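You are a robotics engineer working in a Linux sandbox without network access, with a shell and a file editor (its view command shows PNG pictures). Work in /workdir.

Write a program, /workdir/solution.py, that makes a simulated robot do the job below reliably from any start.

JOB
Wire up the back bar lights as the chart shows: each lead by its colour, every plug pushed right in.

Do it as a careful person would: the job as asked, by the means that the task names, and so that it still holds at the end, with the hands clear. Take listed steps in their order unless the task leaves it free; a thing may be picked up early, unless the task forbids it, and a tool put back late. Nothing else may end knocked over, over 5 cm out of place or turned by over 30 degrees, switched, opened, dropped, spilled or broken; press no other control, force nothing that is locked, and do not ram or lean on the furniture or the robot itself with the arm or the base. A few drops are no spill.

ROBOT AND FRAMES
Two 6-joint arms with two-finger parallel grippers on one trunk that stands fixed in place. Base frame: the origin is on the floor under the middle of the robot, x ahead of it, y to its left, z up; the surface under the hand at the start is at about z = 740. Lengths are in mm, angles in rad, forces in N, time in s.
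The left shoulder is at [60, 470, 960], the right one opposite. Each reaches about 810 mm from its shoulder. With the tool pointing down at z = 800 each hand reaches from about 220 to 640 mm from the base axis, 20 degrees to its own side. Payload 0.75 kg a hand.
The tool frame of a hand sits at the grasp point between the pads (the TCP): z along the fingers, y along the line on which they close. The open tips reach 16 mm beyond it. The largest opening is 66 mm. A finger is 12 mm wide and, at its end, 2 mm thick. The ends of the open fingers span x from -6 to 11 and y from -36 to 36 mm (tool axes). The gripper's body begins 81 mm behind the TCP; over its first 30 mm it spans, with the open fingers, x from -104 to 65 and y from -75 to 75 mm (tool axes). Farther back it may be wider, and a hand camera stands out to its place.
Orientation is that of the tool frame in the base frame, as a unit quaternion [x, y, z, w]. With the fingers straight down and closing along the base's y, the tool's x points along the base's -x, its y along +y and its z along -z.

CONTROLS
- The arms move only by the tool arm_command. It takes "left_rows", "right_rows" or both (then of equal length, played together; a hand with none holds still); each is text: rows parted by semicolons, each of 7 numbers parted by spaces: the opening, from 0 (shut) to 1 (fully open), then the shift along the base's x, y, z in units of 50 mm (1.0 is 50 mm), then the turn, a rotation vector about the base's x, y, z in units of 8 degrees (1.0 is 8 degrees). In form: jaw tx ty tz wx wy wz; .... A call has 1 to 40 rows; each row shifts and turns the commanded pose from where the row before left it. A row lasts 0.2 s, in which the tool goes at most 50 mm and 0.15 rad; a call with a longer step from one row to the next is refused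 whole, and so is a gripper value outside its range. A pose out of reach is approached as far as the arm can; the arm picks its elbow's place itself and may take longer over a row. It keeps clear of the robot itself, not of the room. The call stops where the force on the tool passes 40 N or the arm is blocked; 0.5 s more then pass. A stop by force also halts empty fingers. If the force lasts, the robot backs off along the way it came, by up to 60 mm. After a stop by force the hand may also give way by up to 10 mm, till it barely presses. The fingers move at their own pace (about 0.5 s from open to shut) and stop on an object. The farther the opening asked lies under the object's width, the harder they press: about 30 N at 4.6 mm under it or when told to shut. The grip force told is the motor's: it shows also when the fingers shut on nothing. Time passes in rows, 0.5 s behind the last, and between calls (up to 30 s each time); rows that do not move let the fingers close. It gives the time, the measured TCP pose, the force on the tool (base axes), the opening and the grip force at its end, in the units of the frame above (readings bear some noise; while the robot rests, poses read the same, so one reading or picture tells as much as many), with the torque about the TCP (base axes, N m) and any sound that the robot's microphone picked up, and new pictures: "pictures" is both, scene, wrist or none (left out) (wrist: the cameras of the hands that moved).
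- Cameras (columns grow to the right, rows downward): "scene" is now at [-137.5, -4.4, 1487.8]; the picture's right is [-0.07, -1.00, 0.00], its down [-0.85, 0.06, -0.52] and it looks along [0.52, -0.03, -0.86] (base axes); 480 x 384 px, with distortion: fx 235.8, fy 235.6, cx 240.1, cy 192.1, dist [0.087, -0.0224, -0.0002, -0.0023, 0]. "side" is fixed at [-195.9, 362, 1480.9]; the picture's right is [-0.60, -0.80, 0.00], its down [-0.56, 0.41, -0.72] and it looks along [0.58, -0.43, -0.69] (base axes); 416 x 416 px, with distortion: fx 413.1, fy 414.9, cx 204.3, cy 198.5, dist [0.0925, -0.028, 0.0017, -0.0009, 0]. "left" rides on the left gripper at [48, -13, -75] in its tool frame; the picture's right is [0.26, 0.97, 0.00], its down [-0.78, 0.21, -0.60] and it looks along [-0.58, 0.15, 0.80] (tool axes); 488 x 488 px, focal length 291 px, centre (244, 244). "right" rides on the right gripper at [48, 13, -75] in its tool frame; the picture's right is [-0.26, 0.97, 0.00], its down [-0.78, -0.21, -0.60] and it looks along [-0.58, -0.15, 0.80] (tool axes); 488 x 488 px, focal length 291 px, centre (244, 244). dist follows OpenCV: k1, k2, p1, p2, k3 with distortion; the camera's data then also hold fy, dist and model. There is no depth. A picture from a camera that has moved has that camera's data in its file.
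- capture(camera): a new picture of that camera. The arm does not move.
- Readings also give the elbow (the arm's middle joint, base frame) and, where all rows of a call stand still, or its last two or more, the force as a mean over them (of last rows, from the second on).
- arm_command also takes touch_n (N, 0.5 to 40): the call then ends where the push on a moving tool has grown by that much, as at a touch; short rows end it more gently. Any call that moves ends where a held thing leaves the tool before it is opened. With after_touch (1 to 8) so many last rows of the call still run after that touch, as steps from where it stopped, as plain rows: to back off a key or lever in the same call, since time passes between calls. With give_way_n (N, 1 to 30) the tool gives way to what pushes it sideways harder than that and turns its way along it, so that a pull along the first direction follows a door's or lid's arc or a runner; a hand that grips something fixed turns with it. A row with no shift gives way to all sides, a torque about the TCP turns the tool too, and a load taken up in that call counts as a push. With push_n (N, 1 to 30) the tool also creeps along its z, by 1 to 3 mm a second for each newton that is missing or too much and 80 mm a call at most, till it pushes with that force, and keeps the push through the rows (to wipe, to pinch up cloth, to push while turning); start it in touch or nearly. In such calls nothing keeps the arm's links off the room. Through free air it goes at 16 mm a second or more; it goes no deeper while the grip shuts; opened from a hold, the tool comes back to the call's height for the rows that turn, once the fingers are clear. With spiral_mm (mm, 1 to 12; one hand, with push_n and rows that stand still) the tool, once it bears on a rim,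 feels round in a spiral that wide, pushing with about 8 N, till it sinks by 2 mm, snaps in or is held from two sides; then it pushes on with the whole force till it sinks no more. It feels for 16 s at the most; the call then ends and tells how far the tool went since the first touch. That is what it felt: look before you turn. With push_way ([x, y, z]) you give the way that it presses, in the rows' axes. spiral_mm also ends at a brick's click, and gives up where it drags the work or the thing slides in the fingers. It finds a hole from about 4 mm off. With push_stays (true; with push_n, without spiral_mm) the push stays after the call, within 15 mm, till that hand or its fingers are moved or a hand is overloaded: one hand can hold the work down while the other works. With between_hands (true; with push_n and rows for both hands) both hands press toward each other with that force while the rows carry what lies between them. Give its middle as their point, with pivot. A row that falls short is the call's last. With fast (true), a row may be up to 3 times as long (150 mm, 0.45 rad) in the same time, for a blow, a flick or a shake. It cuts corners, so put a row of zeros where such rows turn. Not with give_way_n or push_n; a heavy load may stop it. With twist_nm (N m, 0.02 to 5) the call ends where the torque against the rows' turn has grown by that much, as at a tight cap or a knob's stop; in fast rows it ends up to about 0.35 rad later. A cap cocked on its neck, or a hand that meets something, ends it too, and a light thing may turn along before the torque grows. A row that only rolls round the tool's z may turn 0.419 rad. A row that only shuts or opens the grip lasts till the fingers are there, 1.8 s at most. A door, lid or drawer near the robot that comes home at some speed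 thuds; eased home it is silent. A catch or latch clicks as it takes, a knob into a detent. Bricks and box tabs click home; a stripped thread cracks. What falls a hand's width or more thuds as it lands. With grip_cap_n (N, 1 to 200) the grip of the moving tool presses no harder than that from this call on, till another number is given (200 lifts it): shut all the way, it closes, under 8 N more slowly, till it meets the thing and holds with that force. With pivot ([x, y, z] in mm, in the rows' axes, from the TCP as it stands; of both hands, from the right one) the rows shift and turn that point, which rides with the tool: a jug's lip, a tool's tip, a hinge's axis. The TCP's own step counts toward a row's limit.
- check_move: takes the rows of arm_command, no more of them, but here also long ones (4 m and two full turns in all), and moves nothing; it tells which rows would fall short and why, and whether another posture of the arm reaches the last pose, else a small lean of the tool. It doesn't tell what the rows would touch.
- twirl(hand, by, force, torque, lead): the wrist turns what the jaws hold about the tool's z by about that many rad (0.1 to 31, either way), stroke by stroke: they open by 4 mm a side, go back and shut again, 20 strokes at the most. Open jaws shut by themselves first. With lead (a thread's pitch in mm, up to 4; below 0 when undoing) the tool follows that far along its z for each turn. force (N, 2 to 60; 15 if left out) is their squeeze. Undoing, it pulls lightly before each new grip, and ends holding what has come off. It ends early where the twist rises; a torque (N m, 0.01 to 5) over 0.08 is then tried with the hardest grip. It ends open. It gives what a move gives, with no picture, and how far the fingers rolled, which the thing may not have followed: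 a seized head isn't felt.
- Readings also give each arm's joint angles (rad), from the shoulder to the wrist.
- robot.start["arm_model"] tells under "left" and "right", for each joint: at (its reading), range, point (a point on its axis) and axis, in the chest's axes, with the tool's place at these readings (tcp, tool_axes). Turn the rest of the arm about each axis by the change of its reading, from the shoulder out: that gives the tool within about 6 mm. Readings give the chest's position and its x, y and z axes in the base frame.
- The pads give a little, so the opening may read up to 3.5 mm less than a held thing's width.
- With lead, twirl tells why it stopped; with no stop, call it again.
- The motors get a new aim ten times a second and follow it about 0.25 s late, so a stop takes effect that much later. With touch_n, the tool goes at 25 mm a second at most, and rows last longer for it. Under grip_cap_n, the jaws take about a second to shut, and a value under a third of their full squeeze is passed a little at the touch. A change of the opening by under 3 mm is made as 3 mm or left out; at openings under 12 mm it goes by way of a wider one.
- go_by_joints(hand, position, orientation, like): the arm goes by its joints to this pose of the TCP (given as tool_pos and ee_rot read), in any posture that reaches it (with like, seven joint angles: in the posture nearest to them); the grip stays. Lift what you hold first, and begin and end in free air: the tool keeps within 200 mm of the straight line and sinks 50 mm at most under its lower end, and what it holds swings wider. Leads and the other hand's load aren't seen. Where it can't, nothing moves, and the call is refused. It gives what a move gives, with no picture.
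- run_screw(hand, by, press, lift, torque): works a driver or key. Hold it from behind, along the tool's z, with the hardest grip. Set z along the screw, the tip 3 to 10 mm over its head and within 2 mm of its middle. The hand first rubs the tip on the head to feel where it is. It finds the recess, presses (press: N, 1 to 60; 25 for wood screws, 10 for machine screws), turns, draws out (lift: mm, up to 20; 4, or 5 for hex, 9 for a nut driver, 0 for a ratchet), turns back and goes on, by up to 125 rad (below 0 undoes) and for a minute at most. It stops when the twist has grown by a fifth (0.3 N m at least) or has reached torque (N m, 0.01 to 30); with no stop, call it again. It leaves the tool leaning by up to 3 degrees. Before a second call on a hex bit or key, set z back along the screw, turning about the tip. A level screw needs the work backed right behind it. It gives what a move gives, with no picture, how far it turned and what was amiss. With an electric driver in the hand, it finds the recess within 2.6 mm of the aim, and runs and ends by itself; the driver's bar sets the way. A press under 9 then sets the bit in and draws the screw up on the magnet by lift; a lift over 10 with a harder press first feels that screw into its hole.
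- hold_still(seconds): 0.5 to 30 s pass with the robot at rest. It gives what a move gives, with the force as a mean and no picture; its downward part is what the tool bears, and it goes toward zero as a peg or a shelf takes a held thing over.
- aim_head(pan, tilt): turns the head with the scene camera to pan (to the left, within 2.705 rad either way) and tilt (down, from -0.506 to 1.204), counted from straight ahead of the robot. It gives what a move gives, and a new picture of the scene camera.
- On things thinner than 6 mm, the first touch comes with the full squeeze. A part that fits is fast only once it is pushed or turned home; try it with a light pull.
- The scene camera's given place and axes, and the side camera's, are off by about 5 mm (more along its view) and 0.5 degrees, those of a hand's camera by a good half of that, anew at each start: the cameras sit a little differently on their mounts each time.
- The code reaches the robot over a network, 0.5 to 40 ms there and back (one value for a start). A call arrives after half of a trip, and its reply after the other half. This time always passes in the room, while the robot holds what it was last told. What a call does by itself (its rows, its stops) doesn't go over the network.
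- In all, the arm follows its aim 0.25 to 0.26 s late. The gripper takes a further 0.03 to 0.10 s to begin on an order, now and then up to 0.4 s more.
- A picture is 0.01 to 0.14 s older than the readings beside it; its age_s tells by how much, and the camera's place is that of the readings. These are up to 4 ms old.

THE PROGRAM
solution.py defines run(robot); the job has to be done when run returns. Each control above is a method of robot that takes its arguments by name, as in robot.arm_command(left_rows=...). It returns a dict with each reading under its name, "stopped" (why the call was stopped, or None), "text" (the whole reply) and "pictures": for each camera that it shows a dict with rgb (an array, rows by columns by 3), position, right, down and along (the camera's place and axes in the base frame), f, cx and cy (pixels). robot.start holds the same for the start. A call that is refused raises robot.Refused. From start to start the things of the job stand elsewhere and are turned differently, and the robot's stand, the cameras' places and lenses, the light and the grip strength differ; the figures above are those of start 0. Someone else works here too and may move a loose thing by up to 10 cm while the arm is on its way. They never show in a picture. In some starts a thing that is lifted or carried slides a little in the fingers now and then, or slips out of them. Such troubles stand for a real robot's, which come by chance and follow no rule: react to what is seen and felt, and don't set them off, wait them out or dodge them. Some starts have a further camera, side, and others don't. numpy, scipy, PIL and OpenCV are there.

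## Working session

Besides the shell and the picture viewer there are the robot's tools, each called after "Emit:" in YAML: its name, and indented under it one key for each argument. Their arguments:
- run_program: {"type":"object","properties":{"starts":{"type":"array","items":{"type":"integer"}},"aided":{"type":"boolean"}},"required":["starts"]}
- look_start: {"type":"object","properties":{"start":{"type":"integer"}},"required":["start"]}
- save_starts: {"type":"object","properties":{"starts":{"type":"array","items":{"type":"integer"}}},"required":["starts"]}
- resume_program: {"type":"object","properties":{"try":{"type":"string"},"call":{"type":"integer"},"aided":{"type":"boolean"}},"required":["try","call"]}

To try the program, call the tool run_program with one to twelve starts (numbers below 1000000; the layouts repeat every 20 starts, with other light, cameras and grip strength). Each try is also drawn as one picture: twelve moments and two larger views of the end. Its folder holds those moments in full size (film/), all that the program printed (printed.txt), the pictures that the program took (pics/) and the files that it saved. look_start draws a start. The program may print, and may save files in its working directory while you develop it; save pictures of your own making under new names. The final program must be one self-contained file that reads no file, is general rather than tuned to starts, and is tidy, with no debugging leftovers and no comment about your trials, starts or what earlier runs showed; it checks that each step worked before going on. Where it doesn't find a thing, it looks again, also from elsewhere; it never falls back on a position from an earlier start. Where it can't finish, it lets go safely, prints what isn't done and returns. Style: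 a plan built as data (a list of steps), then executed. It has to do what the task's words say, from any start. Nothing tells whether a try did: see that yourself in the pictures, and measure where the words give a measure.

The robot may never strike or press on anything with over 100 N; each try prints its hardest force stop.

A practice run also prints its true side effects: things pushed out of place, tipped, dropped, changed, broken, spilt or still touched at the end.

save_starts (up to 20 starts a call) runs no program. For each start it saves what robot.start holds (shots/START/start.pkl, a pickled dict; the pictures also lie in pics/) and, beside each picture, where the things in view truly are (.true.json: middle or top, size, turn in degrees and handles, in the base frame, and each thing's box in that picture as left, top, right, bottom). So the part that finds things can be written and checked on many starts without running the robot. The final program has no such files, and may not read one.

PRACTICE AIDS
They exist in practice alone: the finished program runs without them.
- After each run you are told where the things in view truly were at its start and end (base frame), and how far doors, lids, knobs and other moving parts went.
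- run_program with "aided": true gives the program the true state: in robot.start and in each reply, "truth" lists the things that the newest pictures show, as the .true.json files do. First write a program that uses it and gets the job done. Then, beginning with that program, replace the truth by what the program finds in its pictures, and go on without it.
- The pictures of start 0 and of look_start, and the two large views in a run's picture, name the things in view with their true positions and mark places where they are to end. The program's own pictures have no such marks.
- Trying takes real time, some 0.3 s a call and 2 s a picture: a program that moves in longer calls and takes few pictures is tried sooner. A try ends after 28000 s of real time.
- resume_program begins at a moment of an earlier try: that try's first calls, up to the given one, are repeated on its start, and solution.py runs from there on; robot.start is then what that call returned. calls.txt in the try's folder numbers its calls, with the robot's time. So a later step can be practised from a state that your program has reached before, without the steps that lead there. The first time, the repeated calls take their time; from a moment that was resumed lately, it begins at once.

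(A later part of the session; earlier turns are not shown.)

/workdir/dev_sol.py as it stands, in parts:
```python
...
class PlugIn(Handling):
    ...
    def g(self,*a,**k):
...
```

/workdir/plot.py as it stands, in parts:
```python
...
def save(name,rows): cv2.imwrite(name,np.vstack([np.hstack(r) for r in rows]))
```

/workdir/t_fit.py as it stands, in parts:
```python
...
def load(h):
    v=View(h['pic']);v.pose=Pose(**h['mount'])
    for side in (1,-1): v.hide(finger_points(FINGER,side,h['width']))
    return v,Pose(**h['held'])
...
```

```bash
cd /workdir; sed -n 1545,1970p solution.py
```

```text
class Handling:
    """Finding, taking and laying down one end of a lead: the one toward side (1: the left).
    A step's own work is its attempt(), which tells whether the step is done."""

    ATTEMPTS = 10
    OFFSETS = (0, 60, -60, 30, -30)  # each search of the whole table looks from other places

    def __init__(self, rig, colour, side, near_y, ways):
        self.rig, self.colour, self.side, self.near_y, self.ways = rig, colour, side, near_y, ways
        self.plugged = rig.surroundings.plugged
        self.anchor = next((socket for socket, plug in self.plugged.items() if plug == colour), None)
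        self.scene = self.start = self.stand_in = None
        self.tried, self.missed, self.searches, self.laid = [], [], 0, 0

    def carry_out(self):
        trouble = Trouble(f"the {self.colour} lead won't come to lie well")
        for _ in range(self.ATTEMPTS):
            try:
                if self.attempt():
                    return
            except Trouble as newest:
                trouble = newest
                self.let_go()
            if self.searches == len(self.OFFSETS):
                break
        raise trouble

    def candidates(self):
        """The likeliest loose plugs as (rank, plug, score), best first. The other end of the
        lead ranks low, since wiring the ends crosswise would coil the cord."""
        ranked = []
        for plug, score in self.scene.plugs:
            if self.anchor:
                far = distance(plug.p, seat(self.rig.board, self.anchor).p) > CORDS[self.colour] + 45
                doubt = 1.0 if far else 0.0
            else:
                others = [other for other, match in self.scene.plugs if other is not plug and match > 0.7]
                outward = (plug.p - others[0].p if others else plug.R[:, 0])[1] * self.side
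                doubt = 0.0 if outward > 0 else 0.45
            ranked.append((score - doubt, plug, score))
        if self.stand_in:
            ranked.append((0.55, self.stand_in, 0.0))
        ranked = [(rank - sum(0.2 for place in self.missed if distance(place, plug.p) < 15), plug, score)
                  for rank, plug, score in ranked]
        return sorted((entry for entry in ranked if entry[0] > 0), key=lambda entry: -entry[0])[:3]

    def find(self):
        """Looks over the table till the plug is plain to see. One that is hidden or hangs over
        the edge has to be drawn out by its cord."""
        board, self.stand_in = self.rig.board, None
        for self.scene in self.rig.survey(self.colour, self.near_y, self.OFFSETS[self.searches]):
            ranked = self.candidates()
            if ranked and ranked[0][0] > np.interp(len(self.scene.looks), [3, 4, 10], [0.78, 0.64, 0.56]):
                break
        else:
            self.searches += 1
            if self.scene is None:
                raise Trouble("the hands can't get a view of the table")
            self.stand_in = self.scene.last_seen(seat(board, self.anchor).p if self.anchor
                                                 else board.outer([0, -2000 * self.side, 0]))
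            ranked = self.candidates()
        if not ranked:
            raise Trouble(f"no {self.colour} plug is in sight")
        self.near_y = board.inner(ranked[0][1].p)[1]
        return ranked

    def bias(self, grip):
        return sum(1.5 for tool in self.tried if tool.is_near(grip.tool, 8, 0.25))

    def spots(self, plug, score):
        return spots_of(self.scene, plug, score, max(self.laid - 1, 0))

    def choose(self, ranked):
        for _, plug, score in ranked:
            grip = best_grip(self.rig.arms.values(), self.spots(plug, score), self.ways, self.bias)
            if grip is not None:
                return grip
            self.missed.append(plug.p)
        raise Trouble(f"the {self.colour} lead can't be gripped")

    def close_in(self, grip):
        """Brings the hand over the grip, looking and choosing afresh until it is lined up."""
        rig, arm = self.rig, grip.arm
        rig.park(*rig.others(arm))
        for height in (55, 28, 28, 28, 28):
            arm.opening = grip.spot.opening
            hover = grip.tool.shifted(-grip.down * height)
            lined_up = arm.tool.is_near(hover, 45, 0.15)
            travel = [] if lined_up else arm.route(hover.shifted(-grip.down * 25), TRAVEL_Z)
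            rig.move({arm: travel + stroke(hover, grip.down, 25)}, look=True)
            last, plug = grip, grip.spot.plug
            found = [match for match in self.scene.add(*rig.table_view(arm), plug.p, (30, 30))
                     if match[1] > 0.4 and distance(match[0].p, plug.p) < 25][:1]
            if found:
                self.scene.forget(plug)
                self.scene.note(found)
            grip = best_grip([arm], self.spots(*(found[0] if found else (plug, 0))), self.ways,
                             lambda new: self.bias(new) + 0.7 * (not new.tool.is_near(last.tool, 5, 0.12)))
            if grip is None or (last.spot.on_plug and not found):
                self.tried.append(last.tool)
                self.missed.append(plug.p)
                raise Trouble(f"the {self.colour} plug isn't to be had where it was seen")
            if height < 30 and arm.tool.is_near(grip.tool.shifted(-grip.down * height), 4, 0.07):
                break
        return grip

    def take(self, grip):
        """Shuts the fingers on the lead and lifts it. A taut cord sits so deep between the pads
        that their opening doesn't tell of it; the next look at the table does."""
        rig, arm = self.rig, grip.arm
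        self.tried.append(grip.tool)
        self.start, arm.opening = grip.spot.plug, grip.spot.opening
        rig.move({arm: stroke(grip.tool.shifted(grip.down * 1.5), grip.down, 45)})
        rig.set_fingers(arm, 0)
        if grip.spot.on_plug and arm.width < PLUG_RADIUS:
            self.release(arm, -grip.down)
            raise Trouble(f"the fingers missed the {self.colour} plug")
        arm.held = grip.held(arm.tool)
        rig.move({arm: [arm.tool.shifted(-grip.down * height) for height in (4, 12, 25, 40)]})
        if not (arm.holds_something or self.start is self.stand_in):
            raise Trouble(f"the fingers missed the {self.colour} lead")

    def lay_down(self, arm, place):
        tool = place * arm.held.inverse()
        tool.p[2] += max(TABLE_Z + 1 - tool.outer(finger_skins(arm.width))[:, 2].min(), 0)
        self.rig.move({arm: arm.route(tool.shifted(EZ * 40), TRAVEL_Z) + stroke(tool.shifted(EZ * 14), -EZ, 26)})
        self.rig.move({arm: stroke(tool, -EZ, 30)})
        self.release(arm, EZ)
        self.near_y = self.rig.board.inner(place.p)[1]
        self.laid += 1

    def release(self, arm, way, look=False):
        self.rig.set_fingers(arm, min(arm.width + 12, FULL_WIDTH))
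        arm.held = None
        self.rig.move({arm: [arm.tool.shifted(way * height) for height in (6, 18, 40, 65)]}, look)

    def let_go(self):
        """After something went wrong: puts back what is held, or else lets go of it where it is."""
        for arm in self.rig.arms.values():
            if arm.held is not None and arm.holds_something:
                with suppress(Trouble):
                    self.lay_down(arm, self.start)
            if arm.held is not None:
                with suppress(Trouble):
                    self.release(arm, EZ)


class SetAside(Handling):
    """Draws a loose lead out to the far left, into a lane at this x of the board."""

    def __init__(self, rig, colour, lane):
        super().__init__(rig, colour, 1, ASIDE_Y if colour in rig.aside else 200, {})
        self.goal = rig.board.outer([lane, ASIDE_Y, PLUG_RADIUS])

    def bias(self, grip):
        return super().bias(grip) + 3 * (grip.arm.side < 0)

    def attempt(self):
        if self.anchor:
            return True
        ranked = self.find()
        if self.near_y > ASIDE_Y - 60:
            self.rig.aside.add(self.colour)
            return True
        grip = self.close_in(self.choose(ranked))
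        self.take(grip)
        place = resting_place(grip.arm, self.scene, [(self.rig.arms["left"], 0)],
                              lambda places, yaw: distance(places, self.goal) / 15 + 3 * abs(wrap(yaw - np.pi / 2)))
        self.lay_down(grip.arm, place or self.start)
        return False


class PlugIn(Handling):
    """Gets one plug of a lead right into a socket."""

    def __init__(self, rig, colour, socket):
        other, = set(CHART[colour]) - {socket}
        y, other_y = SOCKETS[socket][1], SOCKETS[other][1]
        side = np.sign(y - other_y)
        if other in rig.surroundings.plugged:
            y = other_y + side * (CORDS[colour] - 30)
        elif colour in rig.aside:
            y = ASIDE_Y - CORDS[colour]
        super().__init__(rig, colour, side, y, ways_in(rig, socket))
        self.socket, self.roll = socket, 0

    def attempt(self):
        rig = self.rig
        if self.socket in rig.doubtful:
            gap = rig.inspect(self.socket, self.colour)
            if gap is not None and not rig.is_home(self.socket, gap):
                gap = self.press_home(gap)
            if gap is not None:
                return self.settle(gap)
            rig.doubtful.remove(self.socket)
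        if self.socket in self.plugged:
            return True
        if not self.ways:
            raise Trouble(f"the {self.socket} socket is out of reach")
        grip = self.close_in(self.choose(self.find()))
        arm = grip.arm
        self.take(grip)
        for _ in range(2):
            if not (grip.fit and self.line_up(arm)):
                break
            rig.doubtful.add(self.socket)
            rig.snapped.discard(self.socket)
            if self.push(arm):
                return self.settle(self.leave(arm))
            rig.move({arm: between(arm.tool, self.at(arm, 35), 6)})
            rig.doubtful.remove(self.socket)
            self.distrust(arm)
        if self.anchor and self.start is self.stand_in:
            self.hoist(arm)
        self.lay_down(arm, resting_place(arm, self.scene, self.ways, self.dislike) or self.start)
        return False

    def hoist(self, arm):
        """Swings the cord up about its wired end, which draws a hanging plug onto the table."""
        pivot = seat(self.rig.board, self.anchor).outer([-25, 0, 0])
        top = pivot + 0.9 * min(distance(arm.tool.p, pivot), 220) * unit(np.array([-0.2, 0, 1]))
        self.rig.move({arm: between(arm.tool, Pose(top, arm.tool.R), 12)})

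    def distrust(self, arm):
        self.ways = {way: cost + 0.7 * (way[0] is arm) for way, cost in self.ways.items()}

    def dislike(self, places, yaw):
        """What speaks against laying the plug at these places for a better grip. It should move
        a little way, with its cord drawn out behind it, and stay out of the loops of wired leads."""
        board, start = self.rig.board, self.start
        far_end = seat(board, self.anchor).outer([-80, 0, 0]) if self.anchor else start.outer([-250, 0, 0])
        moved, span = distance(places, start.p), distance(places, far_end)
        cost = (np.abs(wrap(yaw - np.arctan2(*(places - far_end).T[1::-1]))) + 0.5 * abs(wrap(yaw - yaw_of(start)))
                + moved / 150 + np.maximum(60 - moved, 0) / 10
                + np.maximum(distance(start.p, far_end) - span, 0) / 150)
        x, y, _ = board.inner(places).T
        if start is self.stand_in:
            cost += np.maximum(230 - moved, 0) / 15 + np.maximum(-110 - x, 0) / 10
            return np.where(span > distance(start.p, far_end), np.inf, cost)
        for colour, ends in CHART.items():
            if all(socket in self.plugged for socket in ends):
                low, high = sorted(SOCKETS[socket][1] for socket in ends)
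                depth = 50 + np.sqrt(CORDS[colour] ** 2 - (high - low) ** 2) / 2
                cost += 8 * ((x > -depth) & (y > low - 30) & (y < high + 30))
        if self.anchor:
            return np.where(span > CORDS[self.colour] - 30, np.inf, cost)
        return cost + np.maximum(self.side * (y - SOCKETS[self.socket][1]), 0) / 60

    def posed(self, gap):
        return rolled(seat(self.rig.board, self.socket, gap), self.roll)

    def at(self, arm, gap):
        """The tool's pose that puts the pin's tip gap mm before the socket."""
        return self.posed(gap + PLUG_TIP - PLUG_FRONT) * arm.held.inverse()

    def has_way_in(self, arm):
        way = way_in(arm, self.rig.board, self.socket, arm.held) if 10.4 < arm.width < 13 else None
        if way:
            self.roll = way[1]
        return bool(way)

    def check_hold(self, arm):
        """Measures how the plug sits in the fingers. Tells whether it can be pushed in so."""
        view = self.rig.view(arm)
        guess = arm.tool * arm.held
        plug, score = Outline(view).in_hand(guess)
        _, tail, _ = Silhouette(view, self.rig.evidence(arm, view)[self.colour], plug, 4).shares(plug)
        if score < 0.1 or tail < 0.15 or not guess.is_near(plug, 12, 0.55):
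            return False
        arm.held = arm.tool.inverse() * plug
        along, _, under = arm.held.inner([PAD_X, 0, FINGER[0, 2]])
        return abs(along) < 11 and under < -1.0 and self.has_way_in(arm)

    def line_up(self, arm):
        """Carries the plug to just before its socket. Tells whether it is fit to go in."""
        rig, way = self.rig, self.rig.board.R[:, 0]
        if not self.has_way_in(arm):
            return False
        travel = [] if arm.tool.is_near(self.at(arm, 55), 40, 0.3) else arm.route(self.at(arm, 75), TRAVEL_Z - 10)
        rig.move({arm: travel + stroke(self.at(arm, 55), way, 20)}, look=True)
        if not self.check_hold(arm):
            return False
        for shift in ([0, 0, 0], [0, 0, 8], [-5, 6, 14], [-5, -6, 14], [-15, 0, 30]):
            rig.move({arm: stroke(self.at(arm, 14).shifted(shift), way, 35)}, look=True)
            if rig.view(arm).marks:
                break
        else:
            raise Trouble(f"the {self.socket} socket isn't in sight")
        for _ in range(4):
            rig.move({arm: stroke(self.at(arm, 4), way, 22)}, look=True)
            rig.view(arm)
            if arm.tool.is_near(self.at(arm, 4), 1.2, 0.015):
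                break
        return True

    def press(self, arm, rows):
        """Plays rows and listens for the plug's snap. Tells why they were cut short, if so."""
        stopped = self.rig.send({arm: rows})
        if self.rig.hears_snap:
            self.rig.snapped.add(self.socket)
        return stopped

    def push(self, arm):
        """Pushes the plug straight in, harder step by step, till it snaps home or gets no
        farther. Tells whether its pin got into the socket."""
        rig, way = self.rig, self.rig.board.R[:, 0]
        first, idle, sent, depths = arm.tool, arm.force, np.zeros(6), []
        for _ in range(30):
            tool, target, load = arm.tool, self.at(arm, 0), arm.force - idle
            miss = (target * arm.held).p - (tool * arm.held).p
            depth, thrust, snapped = -miss @ way, -load @ way, self.socket in rig.snapped
            depths.append(depth)
            at_rim = len(depths) > 3 and depth < min(5, depths[-4] + 0.6) and thrust > 10
            if at_rim or thrust > 32 or depth > 15:
                break
            aside, force = miss + depth * way, 2.0 * way * (depth > 0)
            if depth > 3:  # the socket guides the pin now, so the hand yields to it
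                aside *= 1 - 1 / max(np.linalg.norm(aside), 1)
                force += 0.35 * (load + thrust * way)
            step = np.r_[1.2 * way + np.clip(0.7 * aside, -1.5, 1.5), 0.6 * tool.twist_to(target)]
            step += arm.chain.give(arm.q, force)
            sent += step
            if self.press(arm, [arm.row(step[:3], step[3:])]):
                return self.socket in rig.snapped or depth > 4
            if snapped:
                break
        lead = sent - np.r_[arm.tool.p - first.p - 3 * way, first.twist_to(arm.tool)]
        self.press(arm, [arm.row(-lead[:3] / 3, -lead[3:] / 3)] * 3)
        return self.socket in rig.snapped or depth > 5

    def waggle_in(self, arm):
        """Presses ever harder on a plug, and waggles it so that it can't jam, till it snaps home."""
        q, first, command, axes = arm.q, arm.tool, arm.reading, self.rig.board.R
        sways = ((0, 0), (7, 0), (-7, 0), (0, 6), (0, -6))
        for force in [(10, 0, 0)] + [(thrust, *sway) for thrust in (20, 25, 30) for sway in sways]:
            pressing = arm.chain.pressing(q, axes @ force)
            command = arm.reading if self.press(arm, arm.steps(command, [pressing])) else pressing
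            if self.rig.hears_snap or not arm.holds_something or distance(arm.tool.p, first.p) > 12:
                break
        self.press(arm, arm.steps(command, [arm.reading] * 2))

    def leave(self, arm):
        """Lets go of the plug in the socket and measures what it lacks of being right in."""
        self.release(arm, -arm.tool.R[:, 2], look=True)
        return self.rig.gap_in(arm, self.rig.view(arm), self.socket, self.colour)

    def settle(self, gap):
        if not self.rig.is_home(self.socket, gap):
            raise Trouble(f"the {self.colour} plug isn't right in")
        self.rig.doubtful.discard(self.socket)
        self.plugged[self.socket] = self.colour
        return True

    def press_home(self, gap):
        """Pushes a plug that hangs in the socket right in. The fingers shut behind its body,
        so it can't slide in them. Gives the gap that is left, or None if there is no plug."""
        rig = self.rig
        arm, pitch = min(self.ways, key=lambda way: self.ways[way] + abs(way[1] - 20) / 5)
        self.distrust(arm)
        _, self.roll = way_in(arm, rig.board, self.socket, plain_hold(pitch)) or (None, 0)
        rig.park(*rig.others(arm))
        arm.opening = 2 * PLUG_RADIUS + 9
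        for height in (30, 18, 0):
            tool = self.posed(gap) * tail_hold(pitch).inverse()
            down = tool.R[:, 2]
            travel = arm.route(tool.shifted(-down * 55), TRAVEL_Z) if height == 30 else []
            rig.move({arm: travel + stroke(tool.shifted(-down * height), down, 25)}, look=True)
            rig.view(arm)
        rig.set_fingers(arm, 0)
        arm.held = arm.tool.inverse() * self.posed(gap)
        if not arm.holds_something:
            self.release(arm, -down)
            return None
        self.waggle_in(arm)
        return self.leave(arm)


# ---------------------------------------------------------------- the job

# What the wiring chart shows: each lead's colour and the sockets that it joins, left one first.
CHART = {
    "black": ("power pack OUT", "dimmer IN"),
    "white": ("dimmer OUT", "splitter IN"),
    "red": ("splitter A", "menu light"),
    "blue": ("splitter B", "till light"),
    "yellow": ("splitter C", "shelf light"),
}
ASIDE_Y = 590.0
LANES = {"black": -75.0, "white": -170.0}


def make_plan():
    """The steps as (action, colour, place). A wired lead forms a loop that would trap any plug
    lying in it. So the short leads wait at the far left while the long ones are drawn over to
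    the lights. Then, from the lead that lies on top, each plug goes in on the free side of
    those before it."""
    plan = [(SetAside, colour, lane) for colour, lane in LANES.items()]
    plan += [(PlugIn, colour, CHART[colour][1]) for colour in ("red", "blue", "yellow")]
    plan += [(PlugIn, colour, CHART[colour][0]) for colour in ("yellow", "blue", "red")]
    plan += [(SetAside, "black", LANES["black"])]
    plan += [(PlugIn, colour, socket) for colour in ("white", "black") for socket in CHART[colour][::-1]]
    return plan


def check_all(rig):
    """Looks at every plug once more, and takes those that have worked loose off the list."""
    for socket, colour in sorted(rig.surroundings.plugged.items(), key=lambda item: SOCKETS[item[0]][1]):
        if not rig.is_home(socket, rig.inspect(socket, colour)):
            del rig.surroundings.plugged[socket]
            rig.doubtful.add(socket)


def wire_up(rig):
    rig.calibrate()
    for _ in range(3):
        for action, colour, place in make_plan():
            try:
                action(rig, colour, place).carry_out()
            except Trouble as trouble:
                print(f"Left for later: {trouble}.")
        with suppress(Trouble):
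            check_all(rig)
        if len(rig.surroundings.plugged) == len(SOCKETS):
            return
```

```bash
cd /workdir; cat > /tmp/count.py <<'E'
import glob, json, os, numpy as np
from PIL import Image, ImageDraw
extra=[]
for d in sorted(glob.glob('runs/025_start*')+glob.glob('runs/026_start*')):
    P=[]
    for f in sorted(glob.glob(d+'/pics/*.json')):
        h=os.path.basename(f)[4:-5]
        if h in('left','right'):
            j=json.load(open(f)); P.append((f[:-5]+'.png',h,np.array(j['position']),np.array(j['along'])))
    ups=[i for i in range(len(P)-2) if P[i][1]==P[i+1][1]==P[i+2][1] and 30<(P[i+1][2]-P[i][2])[0]<52 and abs((P[i+1][2]-P[i][2])[2])<12
         and abs((P[i+1][2]-P[i][2])[1])<14 and 3<(P[i+2][2]-P[i+1][2])[0]<18]
    ref=np.array([P[i][2] for i in ups]); lo,hi=ref.min(0)-8,ref.max(0)+8
    al=np.array([P[i][3] for i in ups])
    odd=[i for i in range(len(P)-11) if i not in ups and all(lo[[0,2]]<P[i][2][[0,2]]) and all(P[i][2][[0,2]]<hi[[0,2]])
         and not any(0<i-u<7 for u in ups) and any(P[u][1]==P[i][1] and u>i and np.linalg.norm(P[u][2]-P[i][2])<30 and P[u][3]@P[i][3]>0.97 for u in ups)]
    print(d,len(ups),[os.path.basename(P[i][0]) for i in odd])
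    extra+=[P[i][0] for i in odd]
n=len(extra); print(n)
if n:
    W=Image.new('RGB',(300*6,300*((min(n,36)+5)//6)))
    for k,f in enumerate(extra[:36]):
        im=Image.open(f).convert('RGB').rotate(180).resize((300,300)); ImageDraw.Draw(im).text((4,4),f.split('start')[1].replace('/pics',''),fill=(255,255,0))
        W.paste(im,((k%6)*300,(k//6)*300))
    W.save('/tmp/odd.png')
E
python3 /tmp/count.py
```

```text
runs/025_start205 6 []
runs/025_start226 7 []
runs/025_start247 6 []
runs/025_start270 7 []
runs/025_start291 9 []
runs/025_start313 6 []
runs/025_start335 6 []
runs/025_start356 6 []
runs/025_start377 6 []
runs/025_start381 7 []
runs/026_start400 6 []
runs/026_start422 8 []
runs/026_start443 7 []
runs/026_start464 6 []
runs/026_start488 5 []
runs/026_start509 4 []
runs/026_start532 4 []
runs/026_start554 7 []
runs/026_start578 5 []
runs/026_start599 7 []
0
```

```bash
cd /workdir; cat > /tmp/seq.py <<'E'
import glob, json, os, sys, numpy as np
d=sys.argv[1]
for f in sorted(glob.glob(d+'/pics/*.json')):
    h=os.path.basename(f)[4:-5]
    if h in('left','right'):
        j=json.load(open(f)); print(os.path.basename(f)[:5],np.round(j['position']).astype(int).tolist(),np.round(j['along'],2).tolist())
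E
python3 /tmp/seq.py runs/026_start532
```

```text
000_l [345, 124, 1052] [0.57, 0.16, -0.81]
000_r [314, -196, 1103] [0.57, -0.16, -0.81]
001_l [241, 303, 948] [0.34, -0.48, -0.81]
001_r [240, -302, 946] [0.34, 0.48, -0.81]
002_l [298, 236, 976] [0.72, 0.16, -0.68]
002_r [299, -238, 975] [0.72, -0.16, -0.68]
004_l [314, 178, 950] [0.76, 0.16, -0.63]
004_r [310, -184, 952] [0.76, -0.17, -0.63]
006_l [336, 304, 886] [0.76, 0.16, -0.63]
006_r [342, -305, 891] [0.76, -0.17, -0.63]
007_l [350, 387, 890] [0.41, -0.67, -0.61]
007_r [348, -387, 886] [0.39, 0.67, -0.63]
009_l [291, 302, 895] [0.74, -0.39, -0.55]
009_r [296, -309, 895] [0.73, 0.39, -0.56]
010_l [307, 194, 869] [0.86, 0.3, -0.41]
010_r [306, -196, 866] [0.87, -0.31, -0.39]
011_l [320, 124, 900] [0.47, 0.61, -0.63]
011_r [323, -128, 897] [0.48, -0.63, -0.61]
013_l [318, 153, 869] [0.84, 0.17, -0.51]
013_r [322, -156, 872] [0.85, -0.17, -0.5]
015_l [215, 48, 1067] [0.54, 0.14, -0.83]
017_l [213, 264, 1067] [0.53, 0.14, -0.84]
018_l [276, 54, 1050] [0.7, 0.14, -0.7]
019_l [344, 230, 892] [-0.31, 0.5, -0.81]
021_l [341, 237, 861] [-0.32, 0.49, -0.81]
032_l [220, 466, 1070] [0.54, 0.12, -0.83]
033_l [282, 459, 1051] [0.71, 0.15, -0.68]
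035_l [211, 50, 1063] [0.54, 0.16, -0.83]
036_l [213, 266, 1065] [0.53, 0.15, -0.84]
038_l [279, 54, 1048] [0.69, 0.14, -0.71]
039_l [412, -89, 897] [0.17, 0.27, -0.95]
041_l [421, -86, 874] [0.18, 0.24, -0.96]
052_l [219, 465, 1063] [0.54, 0.13, -0.83]
055_r [210, -366, 1060] [0.52, -0.18, -0.83]
056_r [210, -141, 1062] [0.55, -0.17, -0.82]
057_r [371, -47, 875] [-0.17, -0.78, -0.61]
059_r [371, -52, 845] [-0.18, -0.76, -0.62]
064_r [352, -274, 854] [0.74, -0.24, -0.63]
066_r [390, -276, 838] [0.77, -0.25, -0.59]
067_r [400, -276, 838] [0.77, -0.25, -0.59]
085_r [400, -267, 892] [0.77, -0.25, -0.59]
086_r [214, -364, 1073] [0.55, -0.17, -0.82]
088_r [203, -551, 1066] [0.52, -0.16, -0.84]
089_r [287, -367, 1047] [0.69, -0.18, -0.7]
090_r [410, -220, 889] [-0.24, -0.58, -0.78]
092_r [409, -193, 845] [-0.28, -0.74, -0.62]
093_r [410, -190, 845] [-0.28, -0.74, -0.62]
098_r [352, -366, 849] [0.74, -0.32, -0.59]
099_r [386, -368, 835] [0.76, -0.33, -0.55]
101_r [398, -367, 834] [0.76, -0.33, -0.55]
118_r [398, -351, 889] [0.75, -0.33, -0.56]
119_r [212, -141, 1060] [0.54, -0.19, -0.82]
121_r [317, -238, 886] [-0.11, -0.78, -0.61]
122_r [319, -239, 844] [-0.13, -0.78, -0.61]
127_r [348, -189, 844] [0.75, -0.16, -0.65]
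128_r [387, -185, 840] [0.76, -0.17, -0.63]
129_r [398, -187, 841] [0.76, -0.17, -0.62]
147_r [395, -186, 894] [0.76, -0.17, -0.63]
149_l [207, 52, 1064] [0.53, 0.15, -0.83]
151_r [266, 4, 867] [0.23, 0.79, -0.56]
153_r [268, 6, 838] [0.24, 0.79, -0.57]
157_r [339, -85, 848] [0.83, -0.19, -0.53]
159_r [380, -89, 833] [0.81, -0.16, -0.56]
160_r [392, -90, 835] [0.81, -0.17, -0.56]
175_r [387, -90, 885] [0.8, -0.18, -0.57]
177_l [215, 50, 1058] [0.53, 0.15, -0.83]
179_r [380, -26, 865] [0.37, 0.74, -0.56]
181_r [378, -30, 836] [0.37, 0.73, -0.57]
185_r [340, -39, 849] [0.83, -0.18, -0.52]
186_r [381, -44, 833] [0.82, -0.17, -0.55]
188_r [392, -44, 835] [0.82, -0.17, -0.55]
203_r [386, -45, 883] [0.82, -0.17, -0.55]
206_l [210, 50, 1060] [0.54, 0.15, -0.83]
207_l [214, 267, 1064] [0.52, 0.14, -0.84]
208_l [282, 50, 1051] [0.69, 0.14, -0.71]
210_r [210, -146, 1063] [0.54, -0.18, -0.82]
212_l [283, 271, 1050] [0.7, 0.15, -0.7]
214_l [246, 85, 1058] [0.54, -0.26, -0.8]
215_l [218, 457, 1068] [0.55, 0.13, -0.82]
217_r [285, -144, 1048] [0.71, -0.17, -0.68]
218_r [214, -360, 1067] [0.54, -0.17, -0.83]
219_l [243, 304, 1056] [0.55, -0.26, -0.8]
220_l [261, 20, 1060] [0.33, 0.49, -0.81]
221_l [287, 457, 1055] [0.7, 0.14, -0.7]
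224_r [244, -178, 1062] [0.54, 0.24, -0.81]
225_r [286, -362, 1051] [0.7, -0.17, -0.69]
227_l [261, 244, 1053] [0.33, 0.48, -0.81]
229_r [209, -551, 1061] [0.53, -0.15, -0.84]
231_l [244, 491, 1060] [0.55, -0.27, -0.79]
233_r [263, -115, 1053] [0.34, -0.51, -0.79]
235_r [251, -395, 1065] [0.53, 0.24, -0.81]
236_r [278, -555, 1052] [0.69, -0.16, -0.71]
238_l [261, 429, 1055] [0.34, 0.48, -0.81]
240_r [263, -337, 1057] [0.33, -0.51, -0.79]
241_r [245, -588, 1064] [0.52, 0.26, -0.81]
242_r [265, -528, 1064] [0.32, -0.5, -0.8]
245_l [392, -12, 885] [-0.19, 0.57, -0.8]
246_l [394, -14, 862] [-0.2, 0.54, -0.82]
254_l [217, 106, 1077] [0.49, 0.13, -0.86]
257_r [270, 21, 856] [0.57, 0.66, -0.5]
258_r [269, 24, 835] [0.57, 0.66, -0.49]
262_r [334, 1, 848] [0.88, -0.1, -0.46]
263_r [376, -7, 829] [0.86, -0.1, -0.51]
264_r [374, -8, 838] [0.86, -0.09, -0.51]
266_r [371, -2, 844] [0.86, -0.1, -0.51]
267_r [386, -4, 828] [0.85, -0.1, -0.51]
268_r [385, -8, 830] [0.86, -0.09, -0.51]
283_r [372, -14, 874] [0.85, -0.11, -0.51]
286_l [214, 455, 1060] [0.54, 0.14, -0.83]
287_l [282, 457, 1054] [0.72, 0.16, -0.68]
288_l [212, 274, 1059] [0.54, 0.15, -0.83]
289_l [215, 458, 1062] [0.55, 0.15, -0.82]
290_l [274, 271, 1050] [0.69, 0.15, -0.7]
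291_l [214, 48, 1063] [0.54, 0.15, -0.83]
292_l [384, 145, 870] [0.15, -0.82, -0.55]
293_l [384, 148, 841] [0.17, -0.82, -0.54]
297_l [342, 26, 849] [0.82, 0.1, -0.56]
299_l [381, 29, 836] [0.82, 0.08, -0.56]
300_l [390, 30, 835] [0.82, 0.08, -0.57]
301_l [390, 28, 836] [0.82, 0.08, -0.57]
302_l [391, 30, 836] [0.82, 0.08, -0.57]
315_l [380, 37, 884] [0.82, 0.09, -0.57]
316_l [215, 264, 1081] [0.54, 0.14, -0.83]
317_l [206, 53, 1063] [0.53, 0.14, -0.84]
319_l [350, 147, 872] [-0.4, 0.72, -0.57]
320_l [354, 149, 840] [-0.41, 0.71, -0.57]
324_l [344, 102, 845] [0.78, 0.16, -0.6]
325_l [384, 106, 835] [0.8, 0.16, -0.57]
326_l [394, 106, 838] [0.8, 0.16, -0.57]
341_l [388, 105, 884] [0.79, 0.17, -0.58]
342_l [209, 264, 1080] [0.55, 0.14, -0.83]
343_l [214, 458, 1065] [0.54, 0.14, -0.83]
344_l [277, 270, 1048] [0.69, 0.16, -0.7]
345_l [366, 346, 870] [0.11, -0.84, -0.53]
346_l [365, 348, 840] [0.12, -0.83, -0.55]
351_l [343, 154, 842] [0.82, 0.18, -0.55]
352_l [381, 158, 836] [0.82, 0.16, -0.55]
353_l [390, 158, 835] [0.81, 0.16, -0.56]
354_l [390, 156, 834] [0.82, 0.16, -0.55]
355_l [390, 157, 835] [0.82, 0.16, -0.55]
370_l [382, 156, 886] [0.81, 0.17, -0.56]
371_l [216, 266, 1071] [0.54, 0.14, -0.83]
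373_l [211, 458, 1068] [0.55, 0.14, -0.82]
374_l [281, 271, 1050] [0.69, 0.16, -0.7]
375_l [354, 287, 872] [-0.35, 0.75, -0.56]
376_l [357, 288, 840] [-0.37, 0.73, -0.57]
380_l [342, 238, 837] [0.79, 0.23, -0.56]
381_l [385, 235, 838] [0.77, 0.24, -0.59]
382_l [396, 237, 837] [0.77, 0.25, -0.58]
383_l [394, 236, 840] [0.78, 0.24, -0.58]
384_l [395, 237, 837] [0.77, 0.24, -0.59]
386_l [396, 238, 839] [0.78, 0.24, -0.58]
401_l [391, 228, 892] [0.77, 0.25, -0.59]
403_r [387, -390, 881] [0.81, -0.16, -0.57]
404_r [389, -286, 885] [0.82, -0.16, -0.55]
405_r [390, -187, 883] [0.82, -0.16, -0.55]
406_r [387, -93, 883] [0.82, -0.17, -0.55]
407_r [389, -42, 880] [0.82, -0.17, -0.55]
408_r [389, 2, 887] [0.81, -0.17, -0.56]
410_l [383, 24, 884] [0.81, 0.15, -0.57]
411_l [390, 104, 878] [0.8, 0.17, -0.58]
413_l [386, 159, 888] [0.81, 0.16, -0.56]
414_l [387, 242, 894] [0.82, 0.15, -0.56]
```

```bash
cd /workdir; cat > /tmp/count.py <<'E'
import glob, json, os, numpy as np
from PIL import Image, ImageDraw
extra=[]
for d in sorted(glob.glob('runs/025_start*')+glob.glob('runs/026_start*')):
    P=[]
    for f in sorted(glob.glob(d+'/pics/*.json')):
        h=os.path.basename(f)[4:-5]
        if h in('left','right') and int(os.path.basename(f)[:3])>14:
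            j=json.load(open(f)); P.append((f[:-5]+'.png',h,np.array(j['position']),np.array(j['along']),int(os.path.basename(f)[:3])))
    low=[p[3][0]>0.62 and p[2][2]<868 and abs(p[3][1])<0.45 for p in P]
    groups=[]
    for i,p in enumerate(P):
        if low[i]:
            if groups and groups[-1][-1]==i-1 and p[4]-P[i-1][4]<4: groups[-1].append(i)
            else: groups.append([i])
    full=[g for g in groups if len(g)>=3]; odd=[g for g in groups if len(g)<3]
    print(d,len(full),[[os.path.basename(P[i][0])[:5] for i in g] for g in odd])
    extra+=[P[g[0]][0] for g in odd]
n=len(extra); print(n)
if n:
    W=Image.new('RGB',(360*5,360*((min(n,25)+4)//5)))
    for k,f in enumerate(extra[:25]):
        im=Image.open(f).convert('RGB').rotate(180).resize((360,360)); ImageDraw.Draw(im).text((4,4),f.split('start')[1].replace('/pics',''),fill=(255,255,0))
        W.paste(im,((k%5)*360,(k//5)*360))
    W.save('/tmp/odd.png')
E
python3 /tmp/count.py
```

```text
runs/025_start205 10 [['228_r']]
runs/025_start226 10 []
runs/025_start247 10 [['089_r'], ['203_r']]
runs/025_start270 10 []
runs/025_start291 10 []
runs/025_start313 10 [['195_r']]
runs/025_start335 10 []
runs/025_start356 10 []
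runs/025_start377 10 []
runs/025_start381 10 [['185_r']]
runs/026_start400 10 [['177_r']]
runs/026_start422 10 []
runs/026_start443 10 []
runs/026_start464 10 []
runs/026_start488 10 [['199_r']]
runs/026_start509 10 [['199_r'], ['228_r']]
runs/026_start532 10 []
runs/026_start554 11 []
runs/026_start578 10 []
runs/026_start599 10 []
9
```

View /tmp/odd.png

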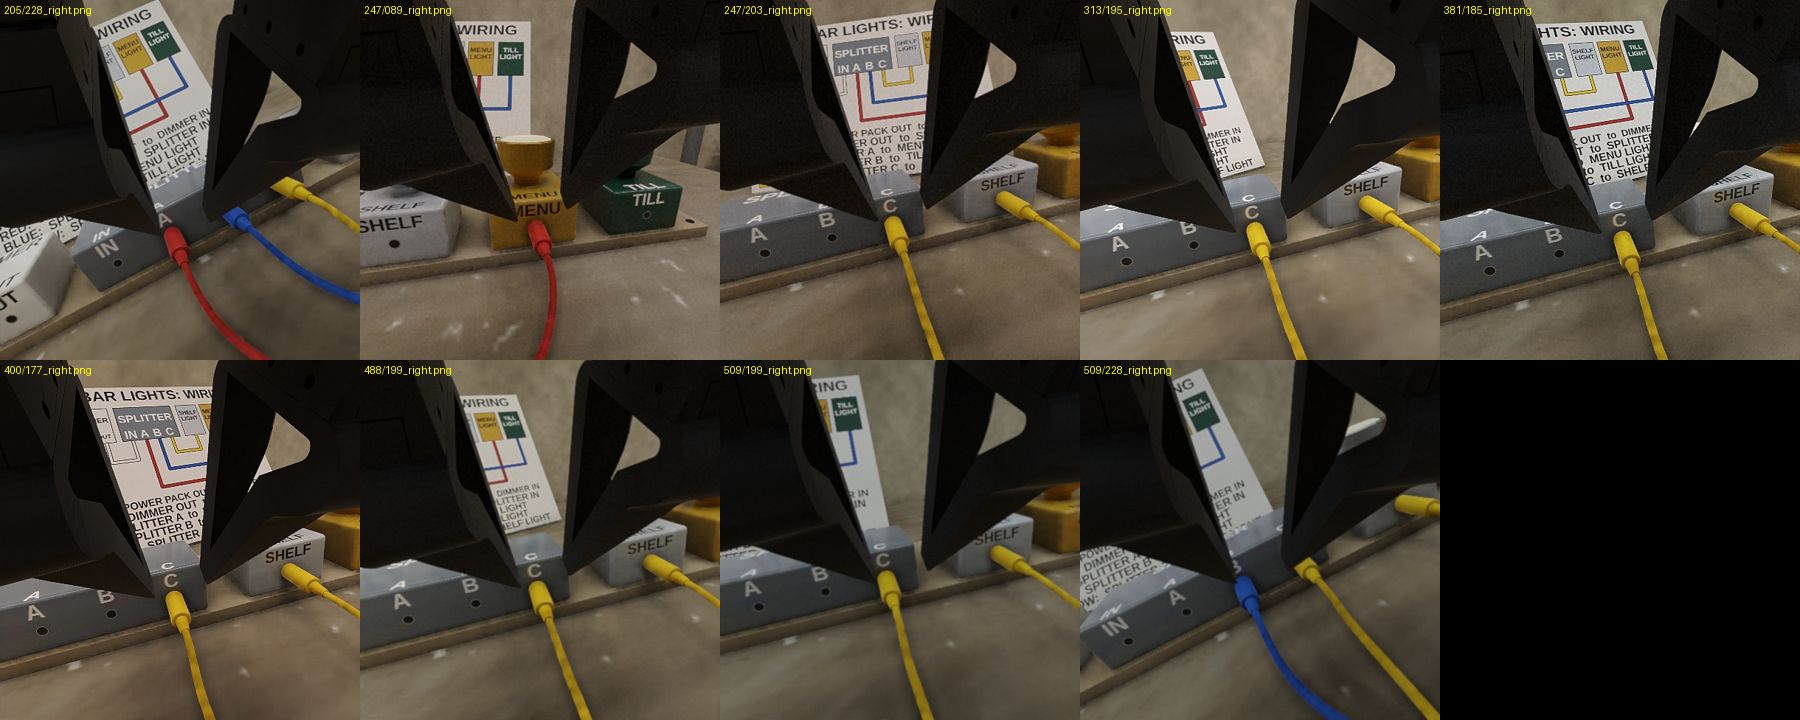

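```bash
cd /workdir; python3 /tmp/seq.py runs/026_start554 | awk -F'[][,]' '$4<900' | sed -n '15,200p' | cut -c1-48 | paste - - 
```

```text
041_l [396, -82, 865] [-0.16, 0.31, -0.94]	056_r [337, -237, 874] [-0.34, -0.75, -0.57]
058_r [336, -239, 840] [-0.34, -0.74, -0.58]	063_r [290, -233, 841] [0.78, -0.24, -0.58]
065_r [331, -234, 832] [0.8, -0.24, -0.55]	066_r [341, -233, 833] [0.8, -0.24, -0.55]
082_r [333, -223, 888] [0.79, -0.25, -0.56]	085_r [252, -364, 888] [-0.06, 0.63, -0.77]
086_r [243, -361, 859] [-0.05, 0.62, -0.78]	098_r [303, -246, 874] [-0.18, -0.8, -0.56]
099_r [303, -249, 840] [-0.2, -0.79, -0.58]	104_r [289, -322, 836] [0.78, -0.32, -0.54]
105_r [327, -325, 830] [0.79, -0.31, -0.52]	107_r [338, -324, 828] [0.8, -0.32, -0.51]
124_r [335, -308, 884] [0.79, -0.31, -0.52]	125_r [336, -342, 889] [0.8, -0.16, -0.57]
126_r [349, -406, 889] [0.74, 0.41, -0.53]	128_r [323, -319, 856] [0.79, -0.32, -0.52]
129_r [327, -320, 843] [0.79, -0.32, -0.52]	130_r [333, -325, 828] [0.79, -0.32, -0.52]
142_r [316, -308, 880] [0.79, -0.31, -0.52]	144_r [273, -73, 867] [-0.62, -0.63, -0.48]
146_r [262, -69, 837] [-0.62, -0.63, -0.48]	156_r [344, -56, 882] [0.13, -0.8, -0.58]
157_r [351, -58, 841] [0.09, -0.8, -0.59]	162_r [297, -141, 854] [0.78, -0.15, -0.61]
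163_r [332, -142, 837] [0.8, -0.16, -0.58]	164_r [343, -142, 838] [0.8, -0.16, -0.58]
180_r [335, -141, 890] [0.8, -0.17, -0.58]	185_r [263, 66, 857] [0.02, 0.93, -0.38]
186_r [264, 67, 830] [0.03, 0.93, -0.37]	191_r [278, -43, 845] [0.89, -0.18, -0.41]
192_r [324, -45, 828] [0.86, -0.17, -0.48]	193_r [332, -47, 828] [0.87, -0.16, -0.47]
210_r [318, -46, 875] [0.86, -0.17, -0.48]	215_r [249, -10, 863] [0.19, 0.86, -0.46]
216_r [251, -9, 836] [0.2, 0.86, -0.46]	220_r [289, 4, 846] [0.86, -0.17, -0.48]
222_r [330, 0, 832] [0.83, -0.16, -0.53]	223_r [341, 0, 832] [0.84, -0.15, -0.53]
236_r [329, 1, 882] [0.83, -0.16, -0.53]	240_l [380, 60, 868] [0.1, 0.84, -0.52]
241_l [382, 62, 837] [0.1, 0.85, -0.52]	245_l [299, 26, 846] [0.8, 0.19, -0.57]
246_l [334, 24, 836] [0.81, 0.19, -0.56]	248_l [346, 25, 835] [0.81, 0.19, -0.56]
263_l [339, 24, 886] [0.8, 0.2, -0.56]	270_l [344, 343, 890] [0.25, -0.52, -0.82]
271_l [338, 348, 860] [0.29, -0.49, -0.82]	281_l [286, 376, 874] [0.13, -0.82, -0.56]
282_l [284, 378, 840] [0.14, -0.82, -0.56]	286_l [299, 69, 836] [0.82, 0.2, -0.54]
288_l [334, 71, 833] [0.81, 0.19, -0.55]	289_l [346, 71, 834] [0.81, 0.19, -0.55]
290_l [345, 72, 834] [0.81, 0.19, -0.55]	291_l [346, 71, 834] [0.81, 0.19, -0.55]
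305_l [337, 68, 884] [0.81, 0.2, -0.56]	308_l [305, 207, 872] [-0.6, 0.58, -0.56]
309_l [302, 204, 842] [-0.61, 0.56, -0.56]	313_l [304, 155, 848] [0.73, 0.18, -0.66]
314_l [342, 156, 843] [0.74, 0.19, -0.64]	315_l [352, 156, 843] [0.74, 0.19, -0.64]
330_l [352, 154, 898] [0.74, 0.2, -0.65]	334_l [347, 401, 870] [-0.03, -0.83, -0.56]
335_l [347, 404, 840] [-0.03, -0.83, -0.56]	340_l [298, 201, 837] [0.81, 0.29, -0.51]
341_l [334, 198, 832] [0.82, 0.26, -0.52]	342_l [345, 199, 832] [0.82, 0.26, -0.52]
356_l [338, 188, 887] [0.81, 0.27, -0.52]	361_l [322, 338, 869] [-0.25, 0.82, -0.51]
362_l [321, 342, 840] [-0.26, 0.8, -0.53]	366_l [299, 281, 834] [0.81, 0.33, -0.49]
367_l [336, 279, 829] [0.81, 0.33, -0.48]	368_l [346, 280, 830] [0.81, 0.33, -0.48]
384_l [338, 262, 882] [0.81, 0.34, -0.48]	386_r [333, -345, 886] [0.8, -0.17, -0.57]
387_r [337, -243, 886] [0.8, -0.16, -0.57]	388_r [341, -144, 886] [0.8, -0.16, -0.58]
389_r [339, -45, 886] [0.79, -0.15, -0.59]	390_r [339, 0, 887] [0.79, -0.15, -0.59]
392_l [341, 29, 880] [0.81, 0.2, -0.55]	393_l [342, 70, 874] [0.8, 0.2, -0.56]
394_l [343, 156, 888] [0.81, 0.19, -0.56]	395_l [341, 209, 887] [0.81, 0.18, -0.56]
396_l [342, 296, 887] [0.8, 0.18, -0.57]	
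```

```bash
cd /workdir; python3 -c "
from PIL import Image, ImageDraw
n=['104','107','124','125','126','128','142','386']
W=Image.new('RGB',(488*4,488*2))
for i,k in enumerate(n):
    im=Image.open(f'runs/026_start554/pics/{k}_right.png').convert('RGB').rotate(180); ImageDraw.Draw(im).text((4,4),k,fill=(255,255,0))
    W.paste(im,((i%4)*488,(i//4)*488))
W.save('/tmp/s554.png')
"; md5sum solution.py
```

```text
806bba499f0fd49083acad155fe09eef  solution.py
```

View /tmp/s554.png

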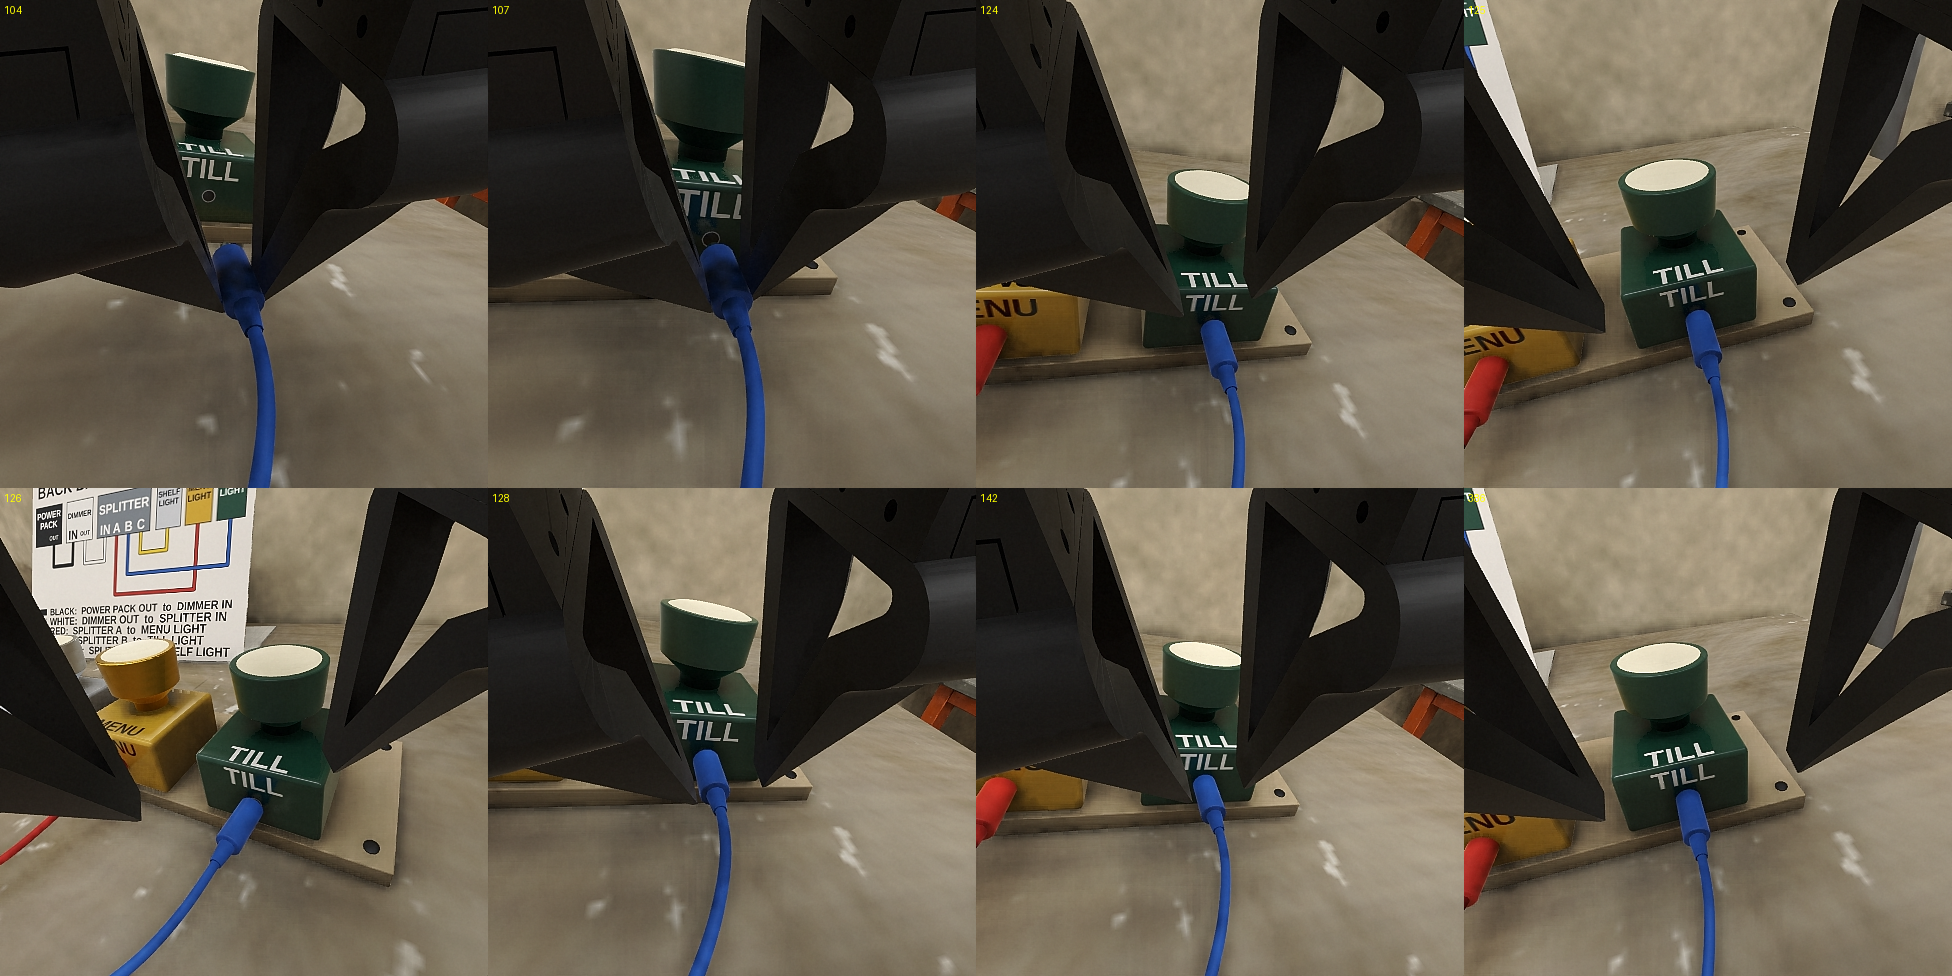

